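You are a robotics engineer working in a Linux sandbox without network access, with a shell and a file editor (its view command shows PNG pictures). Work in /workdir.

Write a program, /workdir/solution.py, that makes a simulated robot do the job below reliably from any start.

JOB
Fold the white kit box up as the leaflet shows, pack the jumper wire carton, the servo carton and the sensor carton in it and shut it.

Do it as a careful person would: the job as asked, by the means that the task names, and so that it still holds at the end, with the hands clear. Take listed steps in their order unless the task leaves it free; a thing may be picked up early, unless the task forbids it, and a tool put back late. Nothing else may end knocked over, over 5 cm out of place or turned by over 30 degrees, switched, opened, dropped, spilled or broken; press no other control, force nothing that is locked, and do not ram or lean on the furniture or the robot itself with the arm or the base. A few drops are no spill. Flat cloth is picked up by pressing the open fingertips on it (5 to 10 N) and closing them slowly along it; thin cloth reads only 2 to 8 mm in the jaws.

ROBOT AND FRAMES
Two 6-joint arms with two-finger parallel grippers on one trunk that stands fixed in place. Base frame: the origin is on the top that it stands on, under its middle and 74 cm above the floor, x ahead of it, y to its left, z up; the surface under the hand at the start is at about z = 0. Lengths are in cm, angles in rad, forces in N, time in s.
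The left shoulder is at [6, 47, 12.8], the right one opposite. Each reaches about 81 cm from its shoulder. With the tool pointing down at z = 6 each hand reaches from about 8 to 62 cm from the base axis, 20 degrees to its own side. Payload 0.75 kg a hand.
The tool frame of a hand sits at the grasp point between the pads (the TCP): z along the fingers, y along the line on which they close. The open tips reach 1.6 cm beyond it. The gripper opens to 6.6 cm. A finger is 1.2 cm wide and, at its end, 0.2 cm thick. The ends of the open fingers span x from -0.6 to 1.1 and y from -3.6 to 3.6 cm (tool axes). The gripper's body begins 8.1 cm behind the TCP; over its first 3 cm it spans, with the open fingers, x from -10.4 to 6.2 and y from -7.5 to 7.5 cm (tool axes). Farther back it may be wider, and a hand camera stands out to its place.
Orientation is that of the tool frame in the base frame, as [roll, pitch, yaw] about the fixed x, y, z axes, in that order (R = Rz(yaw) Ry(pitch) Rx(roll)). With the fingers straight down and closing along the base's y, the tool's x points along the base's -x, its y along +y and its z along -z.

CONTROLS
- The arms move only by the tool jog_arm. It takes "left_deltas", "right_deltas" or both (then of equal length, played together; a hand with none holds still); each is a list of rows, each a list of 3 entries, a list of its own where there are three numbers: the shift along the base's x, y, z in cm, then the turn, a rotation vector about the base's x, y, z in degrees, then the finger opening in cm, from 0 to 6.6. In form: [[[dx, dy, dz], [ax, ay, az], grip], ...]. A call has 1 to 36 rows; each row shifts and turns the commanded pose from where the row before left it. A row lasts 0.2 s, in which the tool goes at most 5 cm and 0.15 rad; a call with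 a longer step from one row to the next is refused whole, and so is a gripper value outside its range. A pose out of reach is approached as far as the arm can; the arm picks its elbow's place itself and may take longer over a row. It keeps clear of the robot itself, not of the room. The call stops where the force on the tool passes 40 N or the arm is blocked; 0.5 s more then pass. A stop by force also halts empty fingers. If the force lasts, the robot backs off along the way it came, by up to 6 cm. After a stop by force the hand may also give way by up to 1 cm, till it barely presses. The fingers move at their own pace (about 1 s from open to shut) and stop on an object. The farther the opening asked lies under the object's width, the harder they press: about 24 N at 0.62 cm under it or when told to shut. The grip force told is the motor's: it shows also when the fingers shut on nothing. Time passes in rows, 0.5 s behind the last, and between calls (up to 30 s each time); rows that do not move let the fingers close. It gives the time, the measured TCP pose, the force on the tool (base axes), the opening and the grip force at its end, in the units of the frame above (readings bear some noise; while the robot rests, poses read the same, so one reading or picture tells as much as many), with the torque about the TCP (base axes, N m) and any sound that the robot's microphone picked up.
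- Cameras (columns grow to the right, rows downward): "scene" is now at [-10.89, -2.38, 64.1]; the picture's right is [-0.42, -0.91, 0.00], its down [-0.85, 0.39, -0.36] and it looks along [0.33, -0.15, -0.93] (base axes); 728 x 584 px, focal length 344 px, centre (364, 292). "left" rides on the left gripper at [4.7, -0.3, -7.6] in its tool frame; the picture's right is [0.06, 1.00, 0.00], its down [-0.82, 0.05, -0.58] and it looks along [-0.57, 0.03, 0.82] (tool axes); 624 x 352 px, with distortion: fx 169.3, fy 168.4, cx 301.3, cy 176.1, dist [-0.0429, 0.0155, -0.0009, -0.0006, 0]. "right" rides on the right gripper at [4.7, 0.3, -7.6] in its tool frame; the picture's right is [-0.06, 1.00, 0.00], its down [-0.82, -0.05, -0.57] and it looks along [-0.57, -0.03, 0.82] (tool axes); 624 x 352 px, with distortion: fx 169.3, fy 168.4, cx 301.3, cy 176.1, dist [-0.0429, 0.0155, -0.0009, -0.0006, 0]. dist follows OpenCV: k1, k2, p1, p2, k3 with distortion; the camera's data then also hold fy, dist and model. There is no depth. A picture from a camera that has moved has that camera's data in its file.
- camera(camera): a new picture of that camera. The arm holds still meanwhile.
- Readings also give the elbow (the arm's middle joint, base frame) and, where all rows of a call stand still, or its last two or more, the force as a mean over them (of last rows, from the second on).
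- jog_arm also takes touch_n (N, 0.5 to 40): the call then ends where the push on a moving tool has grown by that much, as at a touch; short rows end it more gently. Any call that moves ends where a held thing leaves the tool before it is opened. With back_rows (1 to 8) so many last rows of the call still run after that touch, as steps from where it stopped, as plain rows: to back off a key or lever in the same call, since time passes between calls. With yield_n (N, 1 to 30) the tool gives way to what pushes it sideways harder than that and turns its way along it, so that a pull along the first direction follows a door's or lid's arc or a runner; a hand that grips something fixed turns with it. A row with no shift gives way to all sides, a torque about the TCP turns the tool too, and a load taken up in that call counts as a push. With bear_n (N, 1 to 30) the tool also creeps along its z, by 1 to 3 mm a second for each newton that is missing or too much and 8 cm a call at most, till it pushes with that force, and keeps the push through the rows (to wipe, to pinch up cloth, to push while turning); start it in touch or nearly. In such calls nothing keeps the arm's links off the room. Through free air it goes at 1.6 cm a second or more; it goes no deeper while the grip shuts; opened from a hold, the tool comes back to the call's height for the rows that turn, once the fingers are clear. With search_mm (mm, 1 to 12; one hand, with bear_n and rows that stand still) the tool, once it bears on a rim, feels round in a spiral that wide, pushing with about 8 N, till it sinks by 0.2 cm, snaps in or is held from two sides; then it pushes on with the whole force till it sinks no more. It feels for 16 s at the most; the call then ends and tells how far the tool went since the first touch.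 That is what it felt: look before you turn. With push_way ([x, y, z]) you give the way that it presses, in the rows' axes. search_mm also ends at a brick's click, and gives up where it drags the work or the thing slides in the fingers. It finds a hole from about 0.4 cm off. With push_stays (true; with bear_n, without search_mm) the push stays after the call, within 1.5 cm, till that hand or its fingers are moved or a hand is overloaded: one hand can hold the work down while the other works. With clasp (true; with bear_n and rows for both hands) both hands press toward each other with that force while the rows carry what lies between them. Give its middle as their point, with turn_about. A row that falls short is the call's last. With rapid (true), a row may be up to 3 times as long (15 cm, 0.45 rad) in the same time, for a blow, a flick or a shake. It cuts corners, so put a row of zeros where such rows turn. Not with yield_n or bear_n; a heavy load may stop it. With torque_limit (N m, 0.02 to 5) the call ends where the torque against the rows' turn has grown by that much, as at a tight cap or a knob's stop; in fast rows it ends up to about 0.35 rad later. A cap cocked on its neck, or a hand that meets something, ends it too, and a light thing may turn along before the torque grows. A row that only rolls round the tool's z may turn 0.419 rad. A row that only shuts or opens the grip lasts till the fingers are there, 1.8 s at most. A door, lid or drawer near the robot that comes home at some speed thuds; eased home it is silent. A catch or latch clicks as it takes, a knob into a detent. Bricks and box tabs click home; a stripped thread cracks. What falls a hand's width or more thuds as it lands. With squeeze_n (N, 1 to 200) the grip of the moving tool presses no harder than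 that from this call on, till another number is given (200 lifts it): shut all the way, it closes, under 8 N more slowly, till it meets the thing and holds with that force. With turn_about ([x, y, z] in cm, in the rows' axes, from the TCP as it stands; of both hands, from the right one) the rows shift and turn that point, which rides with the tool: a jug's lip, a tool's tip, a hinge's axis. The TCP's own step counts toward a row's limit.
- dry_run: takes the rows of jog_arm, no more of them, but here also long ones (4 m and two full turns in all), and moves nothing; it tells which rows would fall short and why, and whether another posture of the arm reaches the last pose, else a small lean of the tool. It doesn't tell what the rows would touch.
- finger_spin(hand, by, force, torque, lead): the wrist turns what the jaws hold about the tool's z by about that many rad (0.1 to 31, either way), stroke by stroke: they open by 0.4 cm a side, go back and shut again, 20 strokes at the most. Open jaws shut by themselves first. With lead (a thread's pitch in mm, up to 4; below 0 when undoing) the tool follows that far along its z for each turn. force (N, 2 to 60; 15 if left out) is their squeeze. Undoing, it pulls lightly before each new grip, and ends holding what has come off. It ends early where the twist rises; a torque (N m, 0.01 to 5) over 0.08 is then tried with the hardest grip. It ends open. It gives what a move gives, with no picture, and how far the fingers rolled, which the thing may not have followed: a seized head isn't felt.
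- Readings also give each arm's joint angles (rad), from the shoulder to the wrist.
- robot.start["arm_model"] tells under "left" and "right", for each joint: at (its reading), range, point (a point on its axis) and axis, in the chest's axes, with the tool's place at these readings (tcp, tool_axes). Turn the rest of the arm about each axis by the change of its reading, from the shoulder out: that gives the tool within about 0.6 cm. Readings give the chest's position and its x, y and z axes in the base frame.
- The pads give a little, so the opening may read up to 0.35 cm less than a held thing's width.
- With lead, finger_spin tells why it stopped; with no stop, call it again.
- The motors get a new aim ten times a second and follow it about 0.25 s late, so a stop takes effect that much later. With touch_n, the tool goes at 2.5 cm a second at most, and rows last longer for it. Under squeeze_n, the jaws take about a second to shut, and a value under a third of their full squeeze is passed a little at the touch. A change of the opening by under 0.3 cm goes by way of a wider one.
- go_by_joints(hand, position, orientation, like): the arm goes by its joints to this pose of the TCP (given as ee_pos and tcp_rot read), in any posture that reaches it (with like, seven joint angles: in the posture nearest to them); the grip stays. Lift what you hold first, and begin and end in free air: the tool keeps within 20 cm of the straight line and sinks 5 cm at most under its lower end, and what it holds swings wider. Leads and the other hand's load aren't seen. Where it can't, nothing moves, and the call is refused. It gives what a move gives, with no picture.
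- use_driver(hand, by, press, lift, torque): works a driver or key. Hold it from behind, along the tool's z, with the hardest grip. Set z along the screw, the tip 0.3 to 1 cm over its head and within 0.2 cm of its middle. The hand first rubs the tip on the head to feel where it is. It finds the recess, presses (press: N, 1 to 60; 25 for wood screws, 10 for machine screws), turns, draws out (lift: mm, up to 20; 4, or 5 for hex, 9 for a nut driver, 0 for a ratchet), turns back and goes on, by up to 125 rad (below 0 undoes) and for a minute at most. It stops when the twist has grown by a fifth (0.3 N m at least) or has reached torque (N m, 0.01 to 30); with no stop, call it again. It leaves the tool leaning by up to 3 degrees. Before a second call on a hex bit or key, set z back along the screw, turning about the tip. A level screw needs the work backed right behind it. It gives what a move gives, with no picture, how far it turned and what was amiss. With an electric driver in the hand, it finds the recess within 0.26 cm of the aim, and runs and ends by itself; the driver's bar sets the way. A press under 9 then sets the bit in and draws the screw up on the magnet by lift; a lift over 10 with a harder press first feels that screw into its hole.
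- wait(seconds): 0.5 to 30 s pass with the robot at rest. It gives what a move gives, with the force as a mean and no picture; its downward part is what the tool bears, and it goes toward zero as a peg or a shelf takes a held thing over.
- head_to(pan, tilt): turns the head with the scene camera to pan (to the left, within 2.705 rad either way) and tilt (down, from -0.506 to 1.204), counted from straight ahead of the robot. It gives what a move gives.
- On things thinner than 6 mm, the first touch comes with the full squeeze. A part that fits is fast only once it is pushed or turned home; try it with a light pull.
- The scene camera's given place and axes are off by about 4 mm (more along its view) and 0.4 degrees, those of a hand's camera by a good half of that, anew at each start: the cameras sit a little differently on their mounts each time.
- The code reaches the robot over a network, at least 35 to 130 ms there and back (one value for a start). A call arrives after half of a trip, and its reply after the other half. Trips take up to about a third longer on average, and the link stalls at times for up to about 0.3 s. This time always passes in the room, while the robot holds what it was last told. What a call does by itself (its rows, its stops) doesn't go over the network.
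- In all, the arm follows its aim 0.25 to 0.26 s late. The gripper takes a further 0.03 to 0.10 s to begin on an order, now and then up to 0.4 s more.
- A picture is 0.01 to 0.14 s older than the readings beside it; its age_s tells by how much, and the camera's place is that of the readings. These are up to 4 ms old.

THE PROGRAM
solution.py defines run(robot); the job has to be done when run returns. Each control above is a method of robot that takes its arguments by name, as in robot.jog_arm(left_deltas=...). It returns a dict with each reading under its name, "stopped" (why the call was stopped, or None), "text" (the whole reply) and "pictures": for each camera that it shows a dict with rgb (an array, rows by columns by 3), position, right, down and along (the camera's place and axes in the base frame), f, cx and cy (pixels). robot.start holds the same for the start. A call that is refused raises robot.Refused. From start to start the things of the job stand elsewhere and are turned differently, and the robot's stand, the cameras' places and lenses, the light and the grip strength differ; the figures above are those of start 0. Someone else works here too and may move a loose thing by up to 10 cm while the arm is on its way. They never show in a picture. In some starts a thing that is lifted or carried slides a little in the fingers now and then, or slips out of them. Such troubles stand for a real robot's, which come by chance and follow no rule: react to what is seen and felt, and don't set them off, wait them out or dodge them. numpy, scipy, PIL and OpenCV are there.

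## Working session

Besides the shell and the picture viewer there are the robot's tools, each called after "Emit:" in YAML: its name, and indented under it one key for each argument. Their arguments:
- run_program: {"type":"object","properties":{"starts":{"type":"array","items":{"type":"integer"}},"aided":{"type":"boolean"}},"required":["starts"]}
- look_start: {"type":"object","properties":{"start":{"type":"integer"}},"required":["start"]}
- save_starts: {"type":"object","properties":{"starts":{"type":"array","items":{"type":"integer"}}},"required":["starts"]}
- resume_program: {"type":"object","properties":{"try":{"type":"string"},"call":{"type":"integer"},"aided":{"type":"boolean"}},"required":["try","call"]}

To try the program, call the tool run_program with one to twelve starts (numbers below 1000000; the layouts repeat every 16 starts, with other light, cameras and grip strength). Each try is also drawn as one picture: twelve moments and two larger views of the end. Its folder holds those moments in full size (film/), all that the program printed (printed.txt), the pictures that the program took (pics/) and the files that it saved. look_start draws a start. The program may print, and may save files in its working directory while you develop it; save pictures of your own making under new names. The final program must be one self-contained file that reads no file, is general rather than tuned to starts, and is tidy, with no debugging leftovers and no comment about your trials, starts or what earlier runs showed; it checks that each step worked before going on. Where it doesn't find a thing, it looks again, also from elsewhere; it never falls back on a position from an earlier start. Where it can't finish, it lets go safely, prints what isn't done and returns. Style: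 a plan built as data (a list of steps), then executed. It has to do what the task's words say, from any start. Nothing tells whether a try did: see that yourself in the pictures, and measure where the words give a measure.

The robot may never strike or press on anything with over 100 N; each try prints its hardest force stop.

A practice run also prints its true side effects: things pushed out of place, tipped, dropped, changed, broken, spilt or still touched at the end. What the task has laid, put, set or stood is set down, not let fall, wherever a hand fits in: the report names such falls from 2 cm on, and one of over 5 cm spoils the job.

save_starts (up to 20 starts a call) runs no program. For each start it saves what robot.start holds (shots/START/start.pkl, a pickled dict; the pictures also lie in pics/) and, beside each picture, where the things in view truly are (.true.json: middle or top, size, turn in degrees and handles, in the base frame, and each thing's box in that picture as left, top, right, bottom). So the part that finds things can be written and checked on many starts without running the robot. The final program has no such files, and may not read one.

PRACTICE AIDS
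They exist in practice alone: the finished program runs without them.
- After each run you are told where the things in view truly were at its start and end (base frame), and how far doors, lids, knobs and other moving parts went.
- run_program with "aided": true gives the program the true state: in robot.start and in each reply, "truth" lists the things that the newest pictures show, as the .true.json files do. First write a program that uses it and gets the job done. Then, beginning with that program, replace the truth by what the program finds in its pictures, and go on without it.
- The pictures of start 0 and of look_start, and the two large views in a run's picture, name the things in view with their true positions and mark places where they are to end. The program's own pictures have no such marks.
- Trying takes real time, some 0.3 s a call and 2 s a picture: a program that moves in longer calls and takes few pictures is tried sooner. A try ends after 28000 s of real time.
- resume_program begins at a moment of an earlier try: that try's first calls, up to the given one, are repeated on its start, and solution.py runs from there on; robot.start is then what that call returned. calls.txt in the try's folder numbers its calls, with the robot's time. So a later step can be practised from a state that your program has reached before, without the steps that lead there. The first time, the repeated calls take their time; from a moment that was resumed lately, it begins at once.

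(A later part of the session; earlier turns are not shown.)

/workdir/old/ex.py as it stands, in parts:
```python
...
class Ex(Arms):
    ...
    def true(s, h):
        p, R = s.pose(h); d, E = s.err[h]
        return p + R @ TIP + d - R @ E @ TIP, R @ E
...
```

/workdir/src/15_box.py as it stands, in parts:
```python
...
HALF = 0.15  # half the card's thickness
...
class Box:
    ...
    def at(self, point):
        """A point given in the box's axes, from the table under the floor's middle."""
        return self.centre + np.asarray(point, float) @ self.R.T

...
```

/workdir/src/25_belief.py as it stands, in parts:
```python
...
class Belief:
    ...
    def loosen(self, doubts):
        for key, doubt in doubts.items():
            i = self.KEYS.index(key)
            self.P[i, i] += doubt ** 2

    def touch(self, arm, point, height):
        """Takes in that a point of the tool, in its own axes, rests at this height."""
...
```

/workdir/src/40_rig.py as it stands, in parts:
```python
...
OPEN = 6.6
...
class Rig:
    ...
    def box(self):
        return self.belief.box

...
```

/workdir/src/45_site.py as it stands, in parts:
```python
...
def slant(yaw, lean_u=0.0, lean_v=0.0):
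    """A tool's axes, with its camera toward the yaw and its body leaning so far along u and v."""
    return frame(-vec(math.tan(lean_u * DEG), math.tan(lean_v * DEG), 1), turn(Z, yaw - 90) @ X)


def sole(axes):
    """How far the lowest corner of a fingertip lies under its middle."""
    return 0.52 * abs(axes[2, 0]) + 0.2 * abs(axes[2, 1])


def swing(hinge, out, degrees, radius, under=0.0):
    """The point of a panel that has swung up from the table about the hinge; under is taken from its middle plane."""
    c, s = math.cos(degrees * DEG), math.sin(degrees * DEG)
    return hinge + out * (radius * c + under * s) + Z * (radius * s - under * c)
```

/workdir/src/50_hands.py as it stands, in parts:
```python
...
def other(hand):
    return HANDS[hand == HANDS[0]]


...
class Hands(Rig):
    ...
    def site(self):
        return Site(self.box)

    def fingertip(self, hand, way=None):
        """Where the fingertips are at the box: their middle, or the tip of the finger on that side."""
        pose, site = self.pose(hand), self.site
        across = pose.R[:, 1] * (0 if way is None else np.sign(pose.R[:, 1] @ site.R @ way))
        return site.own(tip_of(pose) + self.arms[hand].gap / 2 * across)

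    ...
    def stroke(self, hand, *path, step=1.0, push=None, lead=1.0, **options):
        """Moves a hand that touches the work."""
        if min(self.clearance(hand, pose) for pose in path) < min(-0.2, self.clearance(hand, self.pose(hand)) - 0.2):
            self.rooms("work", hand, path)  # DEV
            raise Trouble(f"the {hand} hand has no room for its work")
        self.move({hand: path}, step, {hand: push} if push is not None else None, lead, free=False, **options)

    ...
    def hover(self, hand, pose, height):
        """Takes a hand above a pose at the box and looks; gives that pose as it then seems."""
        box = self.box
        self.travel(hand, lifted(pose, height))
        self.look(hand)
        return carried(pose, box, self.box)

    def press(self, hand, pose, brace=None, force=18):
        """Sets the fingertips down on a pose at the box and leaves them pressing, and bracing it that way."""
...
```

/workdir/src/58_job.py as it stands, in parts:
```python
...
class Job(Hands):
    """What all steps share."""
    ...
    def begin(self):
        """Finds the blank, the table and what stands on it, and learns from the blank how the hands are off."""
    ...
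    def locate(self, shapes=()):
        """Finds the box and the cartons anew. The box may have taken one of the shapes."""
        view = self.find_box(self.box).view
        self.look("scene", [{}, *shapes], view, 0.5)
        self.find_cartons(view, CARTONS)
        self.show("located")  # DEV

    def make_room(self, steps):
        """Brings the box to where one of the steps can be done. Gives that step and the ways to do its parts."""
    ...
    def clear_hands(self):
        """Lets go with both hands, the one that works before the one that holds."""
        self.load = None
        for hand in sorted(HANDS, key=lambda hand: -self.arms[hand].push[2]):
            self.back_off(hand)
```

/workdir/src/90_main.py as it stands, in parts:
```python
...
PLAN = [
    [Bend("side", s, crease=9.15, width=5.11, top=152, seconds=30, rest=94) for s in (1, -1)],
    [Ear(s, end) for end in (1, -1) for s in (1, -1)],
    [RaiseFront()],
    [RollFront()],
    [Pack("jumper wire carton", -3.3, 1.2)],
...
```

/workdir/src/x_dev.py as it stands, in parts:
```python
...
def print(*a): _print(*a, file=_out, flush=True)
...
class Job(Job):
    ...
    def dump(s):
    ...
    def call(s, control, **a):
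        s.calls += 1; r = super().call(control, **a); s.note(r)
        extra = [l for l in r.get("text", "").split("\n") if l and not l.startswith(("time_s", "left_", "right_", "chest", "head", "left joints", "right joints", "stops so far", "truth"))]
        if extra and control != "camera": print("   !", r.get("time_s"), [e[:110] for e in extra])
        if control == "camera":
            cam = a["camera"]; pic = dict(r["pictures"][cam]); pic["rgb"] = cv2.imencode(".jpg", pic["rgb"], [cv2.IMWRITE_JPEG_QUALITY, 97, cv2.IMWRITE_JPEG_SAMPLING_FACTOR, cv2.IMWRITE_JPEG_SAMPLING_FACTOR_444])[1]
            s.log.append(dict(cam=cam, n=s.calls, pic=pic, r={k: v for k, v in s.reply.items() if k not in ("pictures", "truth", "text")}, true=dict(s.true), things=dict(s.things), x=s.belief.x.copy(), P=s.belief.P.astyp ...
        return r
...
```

```bash
cd /workdir; for s in 7 1 4 13 11 0; do echo "== $s"; grep -E "^==|touch|pressed|scooped|Trouble|!" runs/069_start$s/out.txt | python3 -c "
import sys,re
t='';n=0
for l in sys.stdin:
    l=l.strip()
    if l.startswith('=='):
        if any(k in l for k in('side','wing','flap','front wall')): print(re.sub(r'worth=\S+ ','',l)[:100]); n=0
    elif l.startswith('touch'): t=l[6:]
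    elif 'pressed' in l: p=re.sub(r'\s+',' ',l.split('pressed')[1].split('(')[0]+l.split('|',1)[1]); p=re.sub(r' g=\S+','',p)
    elif 'scooped' in l:
        n+=1
        if n<=2 or '=' in l: print('  ',n,t,p,'->',l.split(')')[1][:30])
" | head -34; done
```

```text
== 7
== the far side hinge=[9.15 4.   0.15] yaw=90 lean=16 hand=left
   1 [ 0.51  0.06 -0.13]  2 l [14.13 3.71 -0. ] F=[26 -5 2] |r [-5.4 3.62 0.36] F=[-7 -5 20] ->  Sr=89
== the near side hinge=[-9.15  4.    0.15] yaw=90 lean=26 hand=left
   1 [-0.46  0.06 -0.16]  2 l [-13.96 3.72 -0.02] F=[-18 10 6] |r [5.78 3.56 0.47] F=[ 0 -7 16] -> 
   2 [-0.44  0.24 -0.17]  2 l [-13.93 3.83 -0.02] F=[-18 10 6] |r [5.77 3.48 0.48] F=[ 5 -3 15] -> 
== the near side hinge=[-9.15  0.    0.15] yaw=90 lean=16 hand=left
   1 [-0.55  0.32 -0.18]  2 l [-13.87 0.05 -0.04] F=[-17 10 1] |r [ 5.81 -0.22 0.36] F=[ 7 3 16] ->  Sl=89
== the front wall yaw=0 hand=right
   1 [ 0.   -0.59 -0.21]  1 r [ -0.13 -19.19 -0.05] F=[ -1 -16 6] |l [-0.17 5.52 0.46] F=[ 0 7 15] ->  F=90 T=65 I=10
== the far wing hinge=[ 8.7  22.5   0.15] yaw=90 lean=26 hand=left
   1 [ 0.39  0.21 -0.14]  2 l [12.47 22.39 -0. ] F=[17 -1 -1] |r [-5.67 22.06 0.61] F=[-5 -6 18] ->  Wr=5
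   2 [ 0.5   0.07 -0.14]  2 l [12.54 22.2 -0.03] F=[22 -3 -2] |r [-5.55 21.97 0.6 ] F=[-6 -3 18] ->  Wr=83
== the near wing hinge=[-8.7  22.5   0.15] yaw=90 lean=26 hand=left
   1 [-0.54  0.06 -0.18]  1 l [-12.54 22.47 -0.03] F=[-14 5 3] |r [ 5.3 22.17 0.61] F=[ 5 -4 15] ->  Wl=5
   2 [-0.6   0.15 -0.17]  2 l [-12.39 22.48 0. ] F=[-16 8 3] |r [ 5.37 22.16 0.59] F=[ 7 -1 16] ->  Wl=82
== the flap hinge=[ 0.   30.04  0.15] yaw=180 lean=26 hand=left
   1 [-0.09  0.55 -0.15]  1 l [-0.24 34.53 -0.01] F=[-11 31 14] |r [-0.25 18.46 0.48] F=[ -3 -13 14] ->  P=102
== 1
== the near side hinge=[-9.15  0.    0.15] yaw=90 lean=26 hand=right
   1 [-0.56  0.2  -0.12]  1 r [-13.93 -0.2 0.02] F=[-15 8 4] |l [ 5.79 -0.51 0.73] F=[ 7 0 13] -> 
   2 [-0.48  0.22 -0.2 ]  2 r [-13.97 -0.14 0.01] F=[-18 7 2] |l [ 5.64 -0.6 0.74] F=[ 6 -2 15] -> 
   6 [-0.51  0.2  -0.18]  2 r [-13.82 -0.1 -0.01] F=[-23 9 2] |l [ 4.87 -0.64 0.74] F=[ 9 -1 15] ->  Sr=2
== the near side hinge=[-9.15  0.    0.15] yaw=90 lean=26 hand=right
   1 [-0.46  0.15 -0.19]  2 r [-14.05 0.12 -0.02] F=[-22 8 4] |l [ 5.64 -0.12 0.69] F=[ 7 1 19] ->  Sr=92
== the far side hinge=[9.15 0.   0.15] yaw=90 lean=26 hand=right
   1 [ 0.68 -0.03 -0.14]  2 r [14.03 -0.2 0.02] F=[16 -5 -1] |l [-5.63 -0.16 0.74] F=[-3 -1 16] ->  Sl=90
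== the front wall yaw=0 hand=left
   1 [-0.04 -0.63 -0.15]  1 l [ -0.05 -19.19 0.01] F=[ -1 -14 6] |r [-0.27 5.38 0.45] F=[-3 7 18] -> 
   2 [ 0.07 -0.7  -0.17]  0 l [ -0.28 -19.11 0.12] F=[ -1 -10 3] |r [-0.28 5.42 0.47] F=[-4 6 16] ->  I=12 T=58 F=88
== the near wing hinge=[-8.7  22.5   0.15] yaw=90 lean=26 hand=right
   1 [-0.48  0.12 -0.17]  2 r [-12.67 22.36 -0.01] F=[-24 5 10] |l [ 5.55 22.21 0.67] F=[ 8 3 13] -> 
   2 [-0.56  0.08 -0.15]  2 r [-12.15 22.59 -0.01] F=[-17 -4 -2] |l [ 5.89 22.13 0.67] F=[ 9 2 14] ->  Wr=78
== the far wing hinge=[ 8.7  26.5   0.15] yaw=90 lean=26 hand=right
   1 [ 0.7   0.06 -0.15]  2 r [12.31 26.04 0.01] F=[17 -5 2] |l [-2.8 26.4 0.72] F=[ 0 1 13] ->  Wl=61 Wr=102
== the flap hinge=[ 0.   30.04  0.15] yaw=180 lean=26 hand=right
   1 [-0.02  0.58 -0.16]  2 r [ 0.13 34.18 -0.02] F=[-2 28 12] |l [ 0.29 18.22 0.58] F=[ 3 -4 16] ->  P=96
== 4
== the far side hinge=[9.15 0.   0.15] yaw=90 lean=26 hand=right
   1 [ 0.45  0.13 -0.27]  1 r [14.04 -0.17 -0.01] F=[ 19 -11 -4] |l [-5.77 -0.27 0.65] F=[-5 -5 13] ->  Sl=3
   2 [ 0.43  0.05 -0.15]  2 r [13.88 -0.48 -0.02] F=[18 -8 -2] |l [-5.85 -0.36 0.65] F=[-7 -2 13] ->  Sl=88
== the near side hinge=[-9.15  0.    0.15] yaw=90 lean=26 hand=right
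   1 [-0.58  0.22 -0.11]  1 r [-14.03 0.56 0.07] F=[-12 10 15] |l [3.78 0.21 0.76] F=[-1 -1 7] -> 
   2 [-0.4   0.03 -0.12]  0 r [-13.64 0.53 0.06] F=[-3 -5 -1] |l [3.79 0.13 0.76] F=[-2 -1 8] -> 
   6 [-0.57  0.08 -0.13]  0 r [-14.04 0.71 0.02] F=[-9 -5 -4] |l [ 1.77 -0.27 0.77] F=[3 0 8] ->  Sr=86
== the front wall yaw=0 hand=left
   1 [-0.11 -0.49 -0.12]  2 l [ -0.18 -19.18 0.02] F=[ -1 -27 6] |r [-0.19 5.39 0.44] F=[-3 9 16] ->  I=11 F=88 T=63
== the far wing hinge=[ 8.7  22.5   0.15] yaw=90 lean=26 hand=right
   1 [ 0.49  0.13 -0.26]  2 r [12.44 22.49 -0.07] F=[24 -6 0] |l [-5.86 22.25 0.63] F=[-8 -2 16] -> 
   2 [ 0.51 -0.02 -0.25]  2 r [12.54 22.42 -0.08] F=[22 -4 -1] |l [-5.74 22.07 0.63] F=[-8 -1 16] -> 
   3 [ 0.36  0.12 -0.24]  2 r [12.59 22.48 -0.06] F=[24 -4 2] |l [-5.69 22. 0.63] F=[-7 0 15] ->  Wl=83
== the near wing hinge=[-8.7  22.5   0.15] yaw=90 lean=26 hand=right
   1 [-0.65 -0.04 -0.09]  2 r [-12.34 22.32 0.06] F=[-19 -8 8] |l [ 5.41 22.32 0.66] F=[ 6 3 14] -> 
   2 [-0.59  0.15 -0.12]  2 r [-12.73 22.44 0.03] F=[-21 8 15] |l [ 4.99 22.01 0.66] F=[ 6 0 15] -> 
== the near wing hinge=[-8.7  22.5   0.15] yaw=90 lean=26 hand=right
   1 [-0.57  0.02 -0.12]  2 r [-12.47 22.31 0.01] F=[-17 -4 -2] |l [ 5.37 22.07 0.68] F=[ 3 -7 17] -> 
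   2 [-0.63  0.24 -0.12]  2 r [-12.49 22.35 0.03] F=[-21 13 7] |l [ 5.36 21.99 0.66] F=[ 6 -4 17] -> 
   3 [-0.53  0.24 -0.13]  2 r [-12.54 22.37 -0. ] F=[-22 12 7] |l [ 5.3 21.97 0.66] F=[ 8 -1 16] ->  Wr=81
== the flap hinge=[ 0.   30.04  0.15] yaw=180 lean=26 hand=right
   1 [-0.17  0.65 -0.23]  2 r [-0.1 34.15 -0.04] F=[-8 27 2] |l [ 0.1 18.19 0.55] F=[ 0 -10 15] ->  P=11
   2 [-0.08  0.62 -0.2 ]  0 r [-0.01 33.65 0.02] F=[-6 10 2] |l [ 0.01 18.28 0.55] F=[ 0 -6 13] ->  P=13
   3 [ 0.02  0.66 -0.24]  2 r [-0.27 34.05 -0.03] F=[-5 25 5] |l [-0.07 19.28 0.55] F=[ 0 -9 16] ->  P=98
== 13
== the far side hinge=[ 9.15 -4.    0.15] yaw=90 lean=26 hand=right
   1 [ 0.38 -0.07 -0.05]  2 r [14. -3.79 -0.04] F=[19 7 -2] |l [-5.62 -3.42 0.59] F=[-6 3 15] -> 
== the far side hinge=[ 9.15 -4.    0.15] yaw=90 lean=26 hand=right
   1 [ 0.5  -0.05 -0.18]  1 r [13.99 -3.95 -0.05] F=[10 -7 -5] |l [-5.64 -3.55 0.62] F=[-5 5 14] -> 
   2 [ 0.62 -0.15 -0.18]  2 r [13.91 -3.98 -0. ] F=[16 -1 -4] |l [-5.61 -3.45 0.63] F=[-9 3 13] -> 
   4 [ 0.53 -0.06 -0.19]  2 r [13.71 -3.96 -0.04] F=[ 14 -14 -6] |l [-5.45 -3.42 0.65] F=[-10 1 13] ->  Sr=73
== the near side hinge=[-9.15  0.    0.15] yaw=90 lean=26 hand=left
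   1 [-0.53  0.15 -0.15]  2 l [-13.89 -0.02 -0.01] F=[-17 -8 1] |r [ 5.77 -0.34 0.61] F=[ 7 2 15] -> 
   2 [-0.59  0.26 -0.19]  2 l [-13.97 -0.08 -0. ] F=[-18 9 10] |r [ 5.54 -0.46 0.61] F=[ 6 0 15] -> 
== the near side hinge=[-9.15  0.    0.15] yaw=90 lean=26 hand=left
   1 [-0.67  0.29 -0.16]  2 l [-13.9 0.01 -0.02] F=[-17 5 5] |r [ 5.79 -0.21 0.64] F=[ 5 0 16] -> 
   2 [-0.6   0.23 -0.15]  2 l [-13.85 -0.04 -0. ] F=[-19 3 10] |r [ 5.75 -0.34 0.62] F=[ 6 1 15] -> 
   6 [-0.59  0.27 -0.18]  2 l [-14.23 0.06 -0.03] F=[-22 14 10] |r [ 5.15 -0.33 0.62] F=[ 8 -1 16] ->  Sl=97
== 11
== the far side hinge=[9.15 0.   0.15] yaw=90 lean=26 hand=right
   1 [ 0.5   0.32 -0.15]  2 r [13.73 -0.28 0.01] F=[19 1 -1] |l [-5.81 -0.18 0.41] F=[-10 -7 19] -> 
   2 [ 0.57  0.3  -0.16]  2 r [14.13 -0.13 0.01] F=[24 -5 1] |l [-5.39 -0.27 0.39] F=[-8 -3 16] ->  Sl=3
   3 [ 0.5   0.28 -0.17]  2 r [14.04 -0.16 -0.01] F=[26 -6 1] |l [-5.44 -0.27 0.38] F=[-9 -2 16] ->  Sl=90
== the near side hinge=[-9.15  4.    0.15] yaw=270 lean=26 hand=right
   1 [-0.48  0.11 -0.09]  0 r [-13.67 4.15 0.03] F=[-8 -9 3] |l [4.53 4.66 1.44] F=[2 2 7] ->  Sl=96
   2 [-0.47  0.13 -0.1 ]  0 r [-13.77 4.14 0.05] F=[-9 -7 8] |l [3.93 4.35 0.54] F=[-1 1 9] -> 
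== the near side hinge=[-9.15  4.    0.15] yaw=90 lean=16 hand=right
   1 [-0.63  0.09 -0.15]  1 r [-13.22 4.14 0. ] F=[-7 -8 2] |l [4.56 4.72 0.6 ] F=[ 0 -2 12] ->  Sl=96
   2 [-0.59  0.09 -0.17]  0 r [-13.49 4.14 0.01] F=[ -6 -10 2] |l [4.57 4.67 0.57] F=[0 1 9] -> 
== the near side hinge=[-9.15  0.    0.15] yaw=90 lean=26 hand=right
   1 [-0.57  0.13 -0.19]  2 r [-14.05 0.01 -0.02] F=[-20 8 6] |l [ 5.69 -0.13 0.61] F=[ 7 1 16] -> 
   2 [-0.55  0.18 -0.15]  2 r [-13.98 -0.13 -0.02] F=[-19 13 4] |l [ 5.72 -0.18 0.6 ] F=[ 7 1 14] -> 
== the near side hinge=[-9.15  0.    0.15] yaw=90 lean=26 hand=right
   1 [-0.76  0.18 -0.16]  2 r [-13.71 0.08 -0.01] F=[-16 4 6] |l [ 6. -0.17 0.59] F=[ 3 0 15] -> 
   2 [-0.64  0.15 -0.18]  2 r [-13.88 0.04 -0. ] F=[-18 9 2] |l [ 5.78 -0.18 0.59] F=[ 5 -1 16] -> 
== 0
== the far side hinge=[ 9.15 -4.    0.15] yaw=-90 lean=26 hand=right
   1 [ 0.6  -0.07 -0.19]  2 r [13.83 -3.66 -0.01] F=[21 7 1] |l [-5.7 -3.71 0.63] F=[-5 4 14] -> 
   2 [ 0.6  -0.13 -0.17]  2 r [14.04 -3.73 -0.01] F=[20 5 -1] |l [-5.43 -3.69 0.63] F=[-5 2 12] -> 
== the far side hinge=[ 9.15 -4.    0.15] yaw=-90 lean=26 hand=right
   1 [ 0.53  0.11 -0.14]  2 r [14.04 -3.7 -0. ] F=[21 6 1] |l [-5.69 -3.78 0.67] F=[-4 1 14] -> 
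   2 [ 0.58  0.06 -0.16]  2 r [13.69 -3.65 -0. ] F=[16 0 -1] |l [-5.69 -3.68 0.68] F=[-6 1 14] -> 
```

```bash
cd /workdir; RUN=069 W=150 T=500 ./last 0 'find|leads' | head -30
```

```text
== /workdir/runs/069_start0
   look#7 l 143/219 bad=0.00 d=[ 0.1  0.  -0.1] err(0.49,-0.28,0.5) 
   look#9 l 160/245 bad=0.00 d=[-0.1  0.1  0.1] err(0.39,-0.19,0.5) 
   look#11 l 168/266 bad=0.00 d=[-0.   0.2  0. ] err(0.35,-0.00,0.5) 
   look#14 r 170/223 bad=0.00 d=[-0.  -0.1 -0.1] err(0.30,-0.06,0.5) 
   look#16 r 188/322 bad=0.00 d=[-0.1 -0.1 -0.1] err(0.18,-0.21,0.4) 
   look#18 r 197/354 bad=0.01 d=[ 0. -0.  0.] err(0.18,-0.23,0.4) 
#19 40s begun (19.4,6.6,23.0,t0)  
plan the far side room 2.4 move [-8. 10.  0.] legs [6]
   aside jumper wire carton right 180 0 Lying(p=array([ 34., -51.,   0.]), yaw=np.float64(69.86201477050781))
   near Lying(p=array([ 12.02, -18.31,   0.  ]), yaw=70.24193572998047) [11.9, -18.2, 0.9] -110.0
#22 49s gripped (19.4,6.6,23.0,t0)   |r [-16.75 -19.67   0.59] F=[0 0 9] g=4.04
#25 55s down (19.4,6.6,23.0,t0)   |r [ -9.57 -58.35   0.6 ] F=[ 2 -1  6] g=4.04
   look#28 s 348/403 bad=0.00 d=[ 0. -0.  0.] err(0.20,-0.23,0.4) 
#28 61s located (19.4,6.6,23.0,t0)  
plan the far side room 2.4 move [  0. -14. -21.] legs [8]
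   look#30 l 72/316 bad=0.00 d=[-0.1  0.1  0.1] err(0.12,-0.08,0.5) 
   look#35 r 75/278 bad=0.01 d=[-0. -0.  0.] err(-0.03,0.17,0.5) 
#37 84s carried (19.7,-5.4,11.0,t0)   |l [4.29 6.79 0.51] F=[-2  9  1] g=0.00 |r [ -5.4  -18.44   0.67] F=[12  6  0] g=0.01
   look#42 s 366/404 bad=0.00 d=[0.2 1.9 8.5] err(0.15,-0.04,-0.1) 
#42 96s located (19.6,-5.7,11.0,t0)  
plan the far side room 2.4 move [0. 0. 0.] legs []
== the far side worth=2.4 hinge=[ 9.15 -4.    0.15] yaw=-90 lean=26 hand=right
   look#44 l 92/171 bad=0.00 d=[ 0.  -0.1 -0. ] err(0.20,-0.10,-0.1) 
   look#48 r 148/281 bad=0.01 d=[-0.  -0.2  0.2] err(0.16,-0.06,0.1) 
   touch [ 0.6  -0.07 -0.19]
#52 115s pressed 2 (19.3,-6.0,11.0,t0)   |r [13.83 -3.66 -0.01] F=[21  7  1] g=6.61 |l [-5.7  -3.71  0.63] F=[-5  4 14] g=0.00
   look#57 r 136/299 bad=0.00 d=[-0.5 -0.2 -0.6] err(0.18,-0.04,-0.4) 
#57 125s scooped (19.1,-6.1,11.0,t0)  
   look#60 r 145/282 bad=0.01 d=[-0.  -0.   0.4] err(0.13,-0.06,-0.0) 
```

```bash
cd /workdir
cat > exp/s1.py <<'E'

def trial(job, step, way, P):
    hand, out, s = way.hand, step.out, step.s
    name = job.site.name("side", s)
    axes = slant(way.yaw + P["skew"], s * P["lean"], P["along"])
    def pose(point): return job.site.pose(point + (sole(axes) - HALF) * Z, axes, OPEN, out)
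    def edge(a): return swing(way.hinge, out, a, step.width)
    def rec(tag):
        P[tag] = dict(tip=(job.fingertip(hand, out) - edge(0)) * (s, 1, 1), F=job.arms[hand].force @ job.site.R * (s, 1, 1), a=job.true.get(name), box=(job.true.get("x"), job.true.get("y")), tilt=job.tilt,
                      htip=job.fingertip(other(hand)) * (s, 1, 1), hF=job.arms[other(hand)].force @ job.site.R * (s, 1, 1), q=job.arms[hand].q.copy(), t=job.reply["time_s"])
    job.hover(hand, pose(edge(0) + 0.55 * out), 2)
    job.stroke(hand, *[pose(edge(0) + 0.55 * out)] * 2, step=0.7, push=-3 * Z)
    down = job.pose(hand); rec("touch")
    job.belief.touch(job.arms[hand], (job.site.at(job.fingertip(hand, out)) - down.p) @ down.R, sole(axes) - 0.05)
    w = job.site.R @ out
    job.stroke(hand, *[pose(edge(0) - 0.1 * out)] * 3, push=-P["pre"] * w - P["down"] * Z); rec("pressed")
    sunk = (job.fingertip(hand, out) - edge(0)) @ out
    job.stroke(hand, *[pose(edge(a) + sunk * out) for a in P["arc"]], push=-P["pre"] * w, step=1.2, lead=P["lead"]); rec("up")
    job.call("wait", seconds=0.5); rec("held")
    job.stroke(hand, pose(edge(11) + 0.8 * out), pose(edge(14) + 1.0 * out))
    job.belief.loosen({"x": 0.2, "y": 0.2, "yaw": 0.7})
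def _run(robot):
    job = Job(robot); job.begin(); rng = np.random.default_rng(int(abs(job.box.centre[1]) * 1000)); T = []; globals()["MAXT"] = 99
    pick = lambda *a: a[rng.integers(len(a))]
    steps = PLAN[0]
    for block in range(4):
        try:
            step, (way,) = job.make_room([steps[block % 2]])
            hf = pick(18, 26); job.press(other(way.hand), way.held, step.out, hf); along = np.cross(Z, step.out)
            way.hinge = way.hinge + along * ((job.fingertip(other(way.hand)) - way.hinge) @ along)
            for k in range(13):
                P = dict(block=block, s=step.s, hand=way.hand, yaw=way.yaw, hf=hf, lean=pick(-3, 2, 7, 12), along=pick(0, 0, 0, 10, -10), skew=pick(0, 0, 0, 0, 12), pre=pick(3, 5, 8, 11, 15), down=pick(1.5, 6),
                         arc=pick((2, 5, 11), (11,), (11, 11)), lead=pick(1.0, 1.0, 1.6))
                trial(job, step, way, P); T.append(P); pickle.dump(T, open("trials.pkl", "wb"))
                if job.true.get(job.site.name("side", step.s), 0) > 1.5: print("bent"); break
        except Trouble as t: print("trouble", t)
        job.clear_hands(); job.locate()
        if job.reply["time_s"] > 560: break
E
./mk s1
```

```text
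(no output)
```

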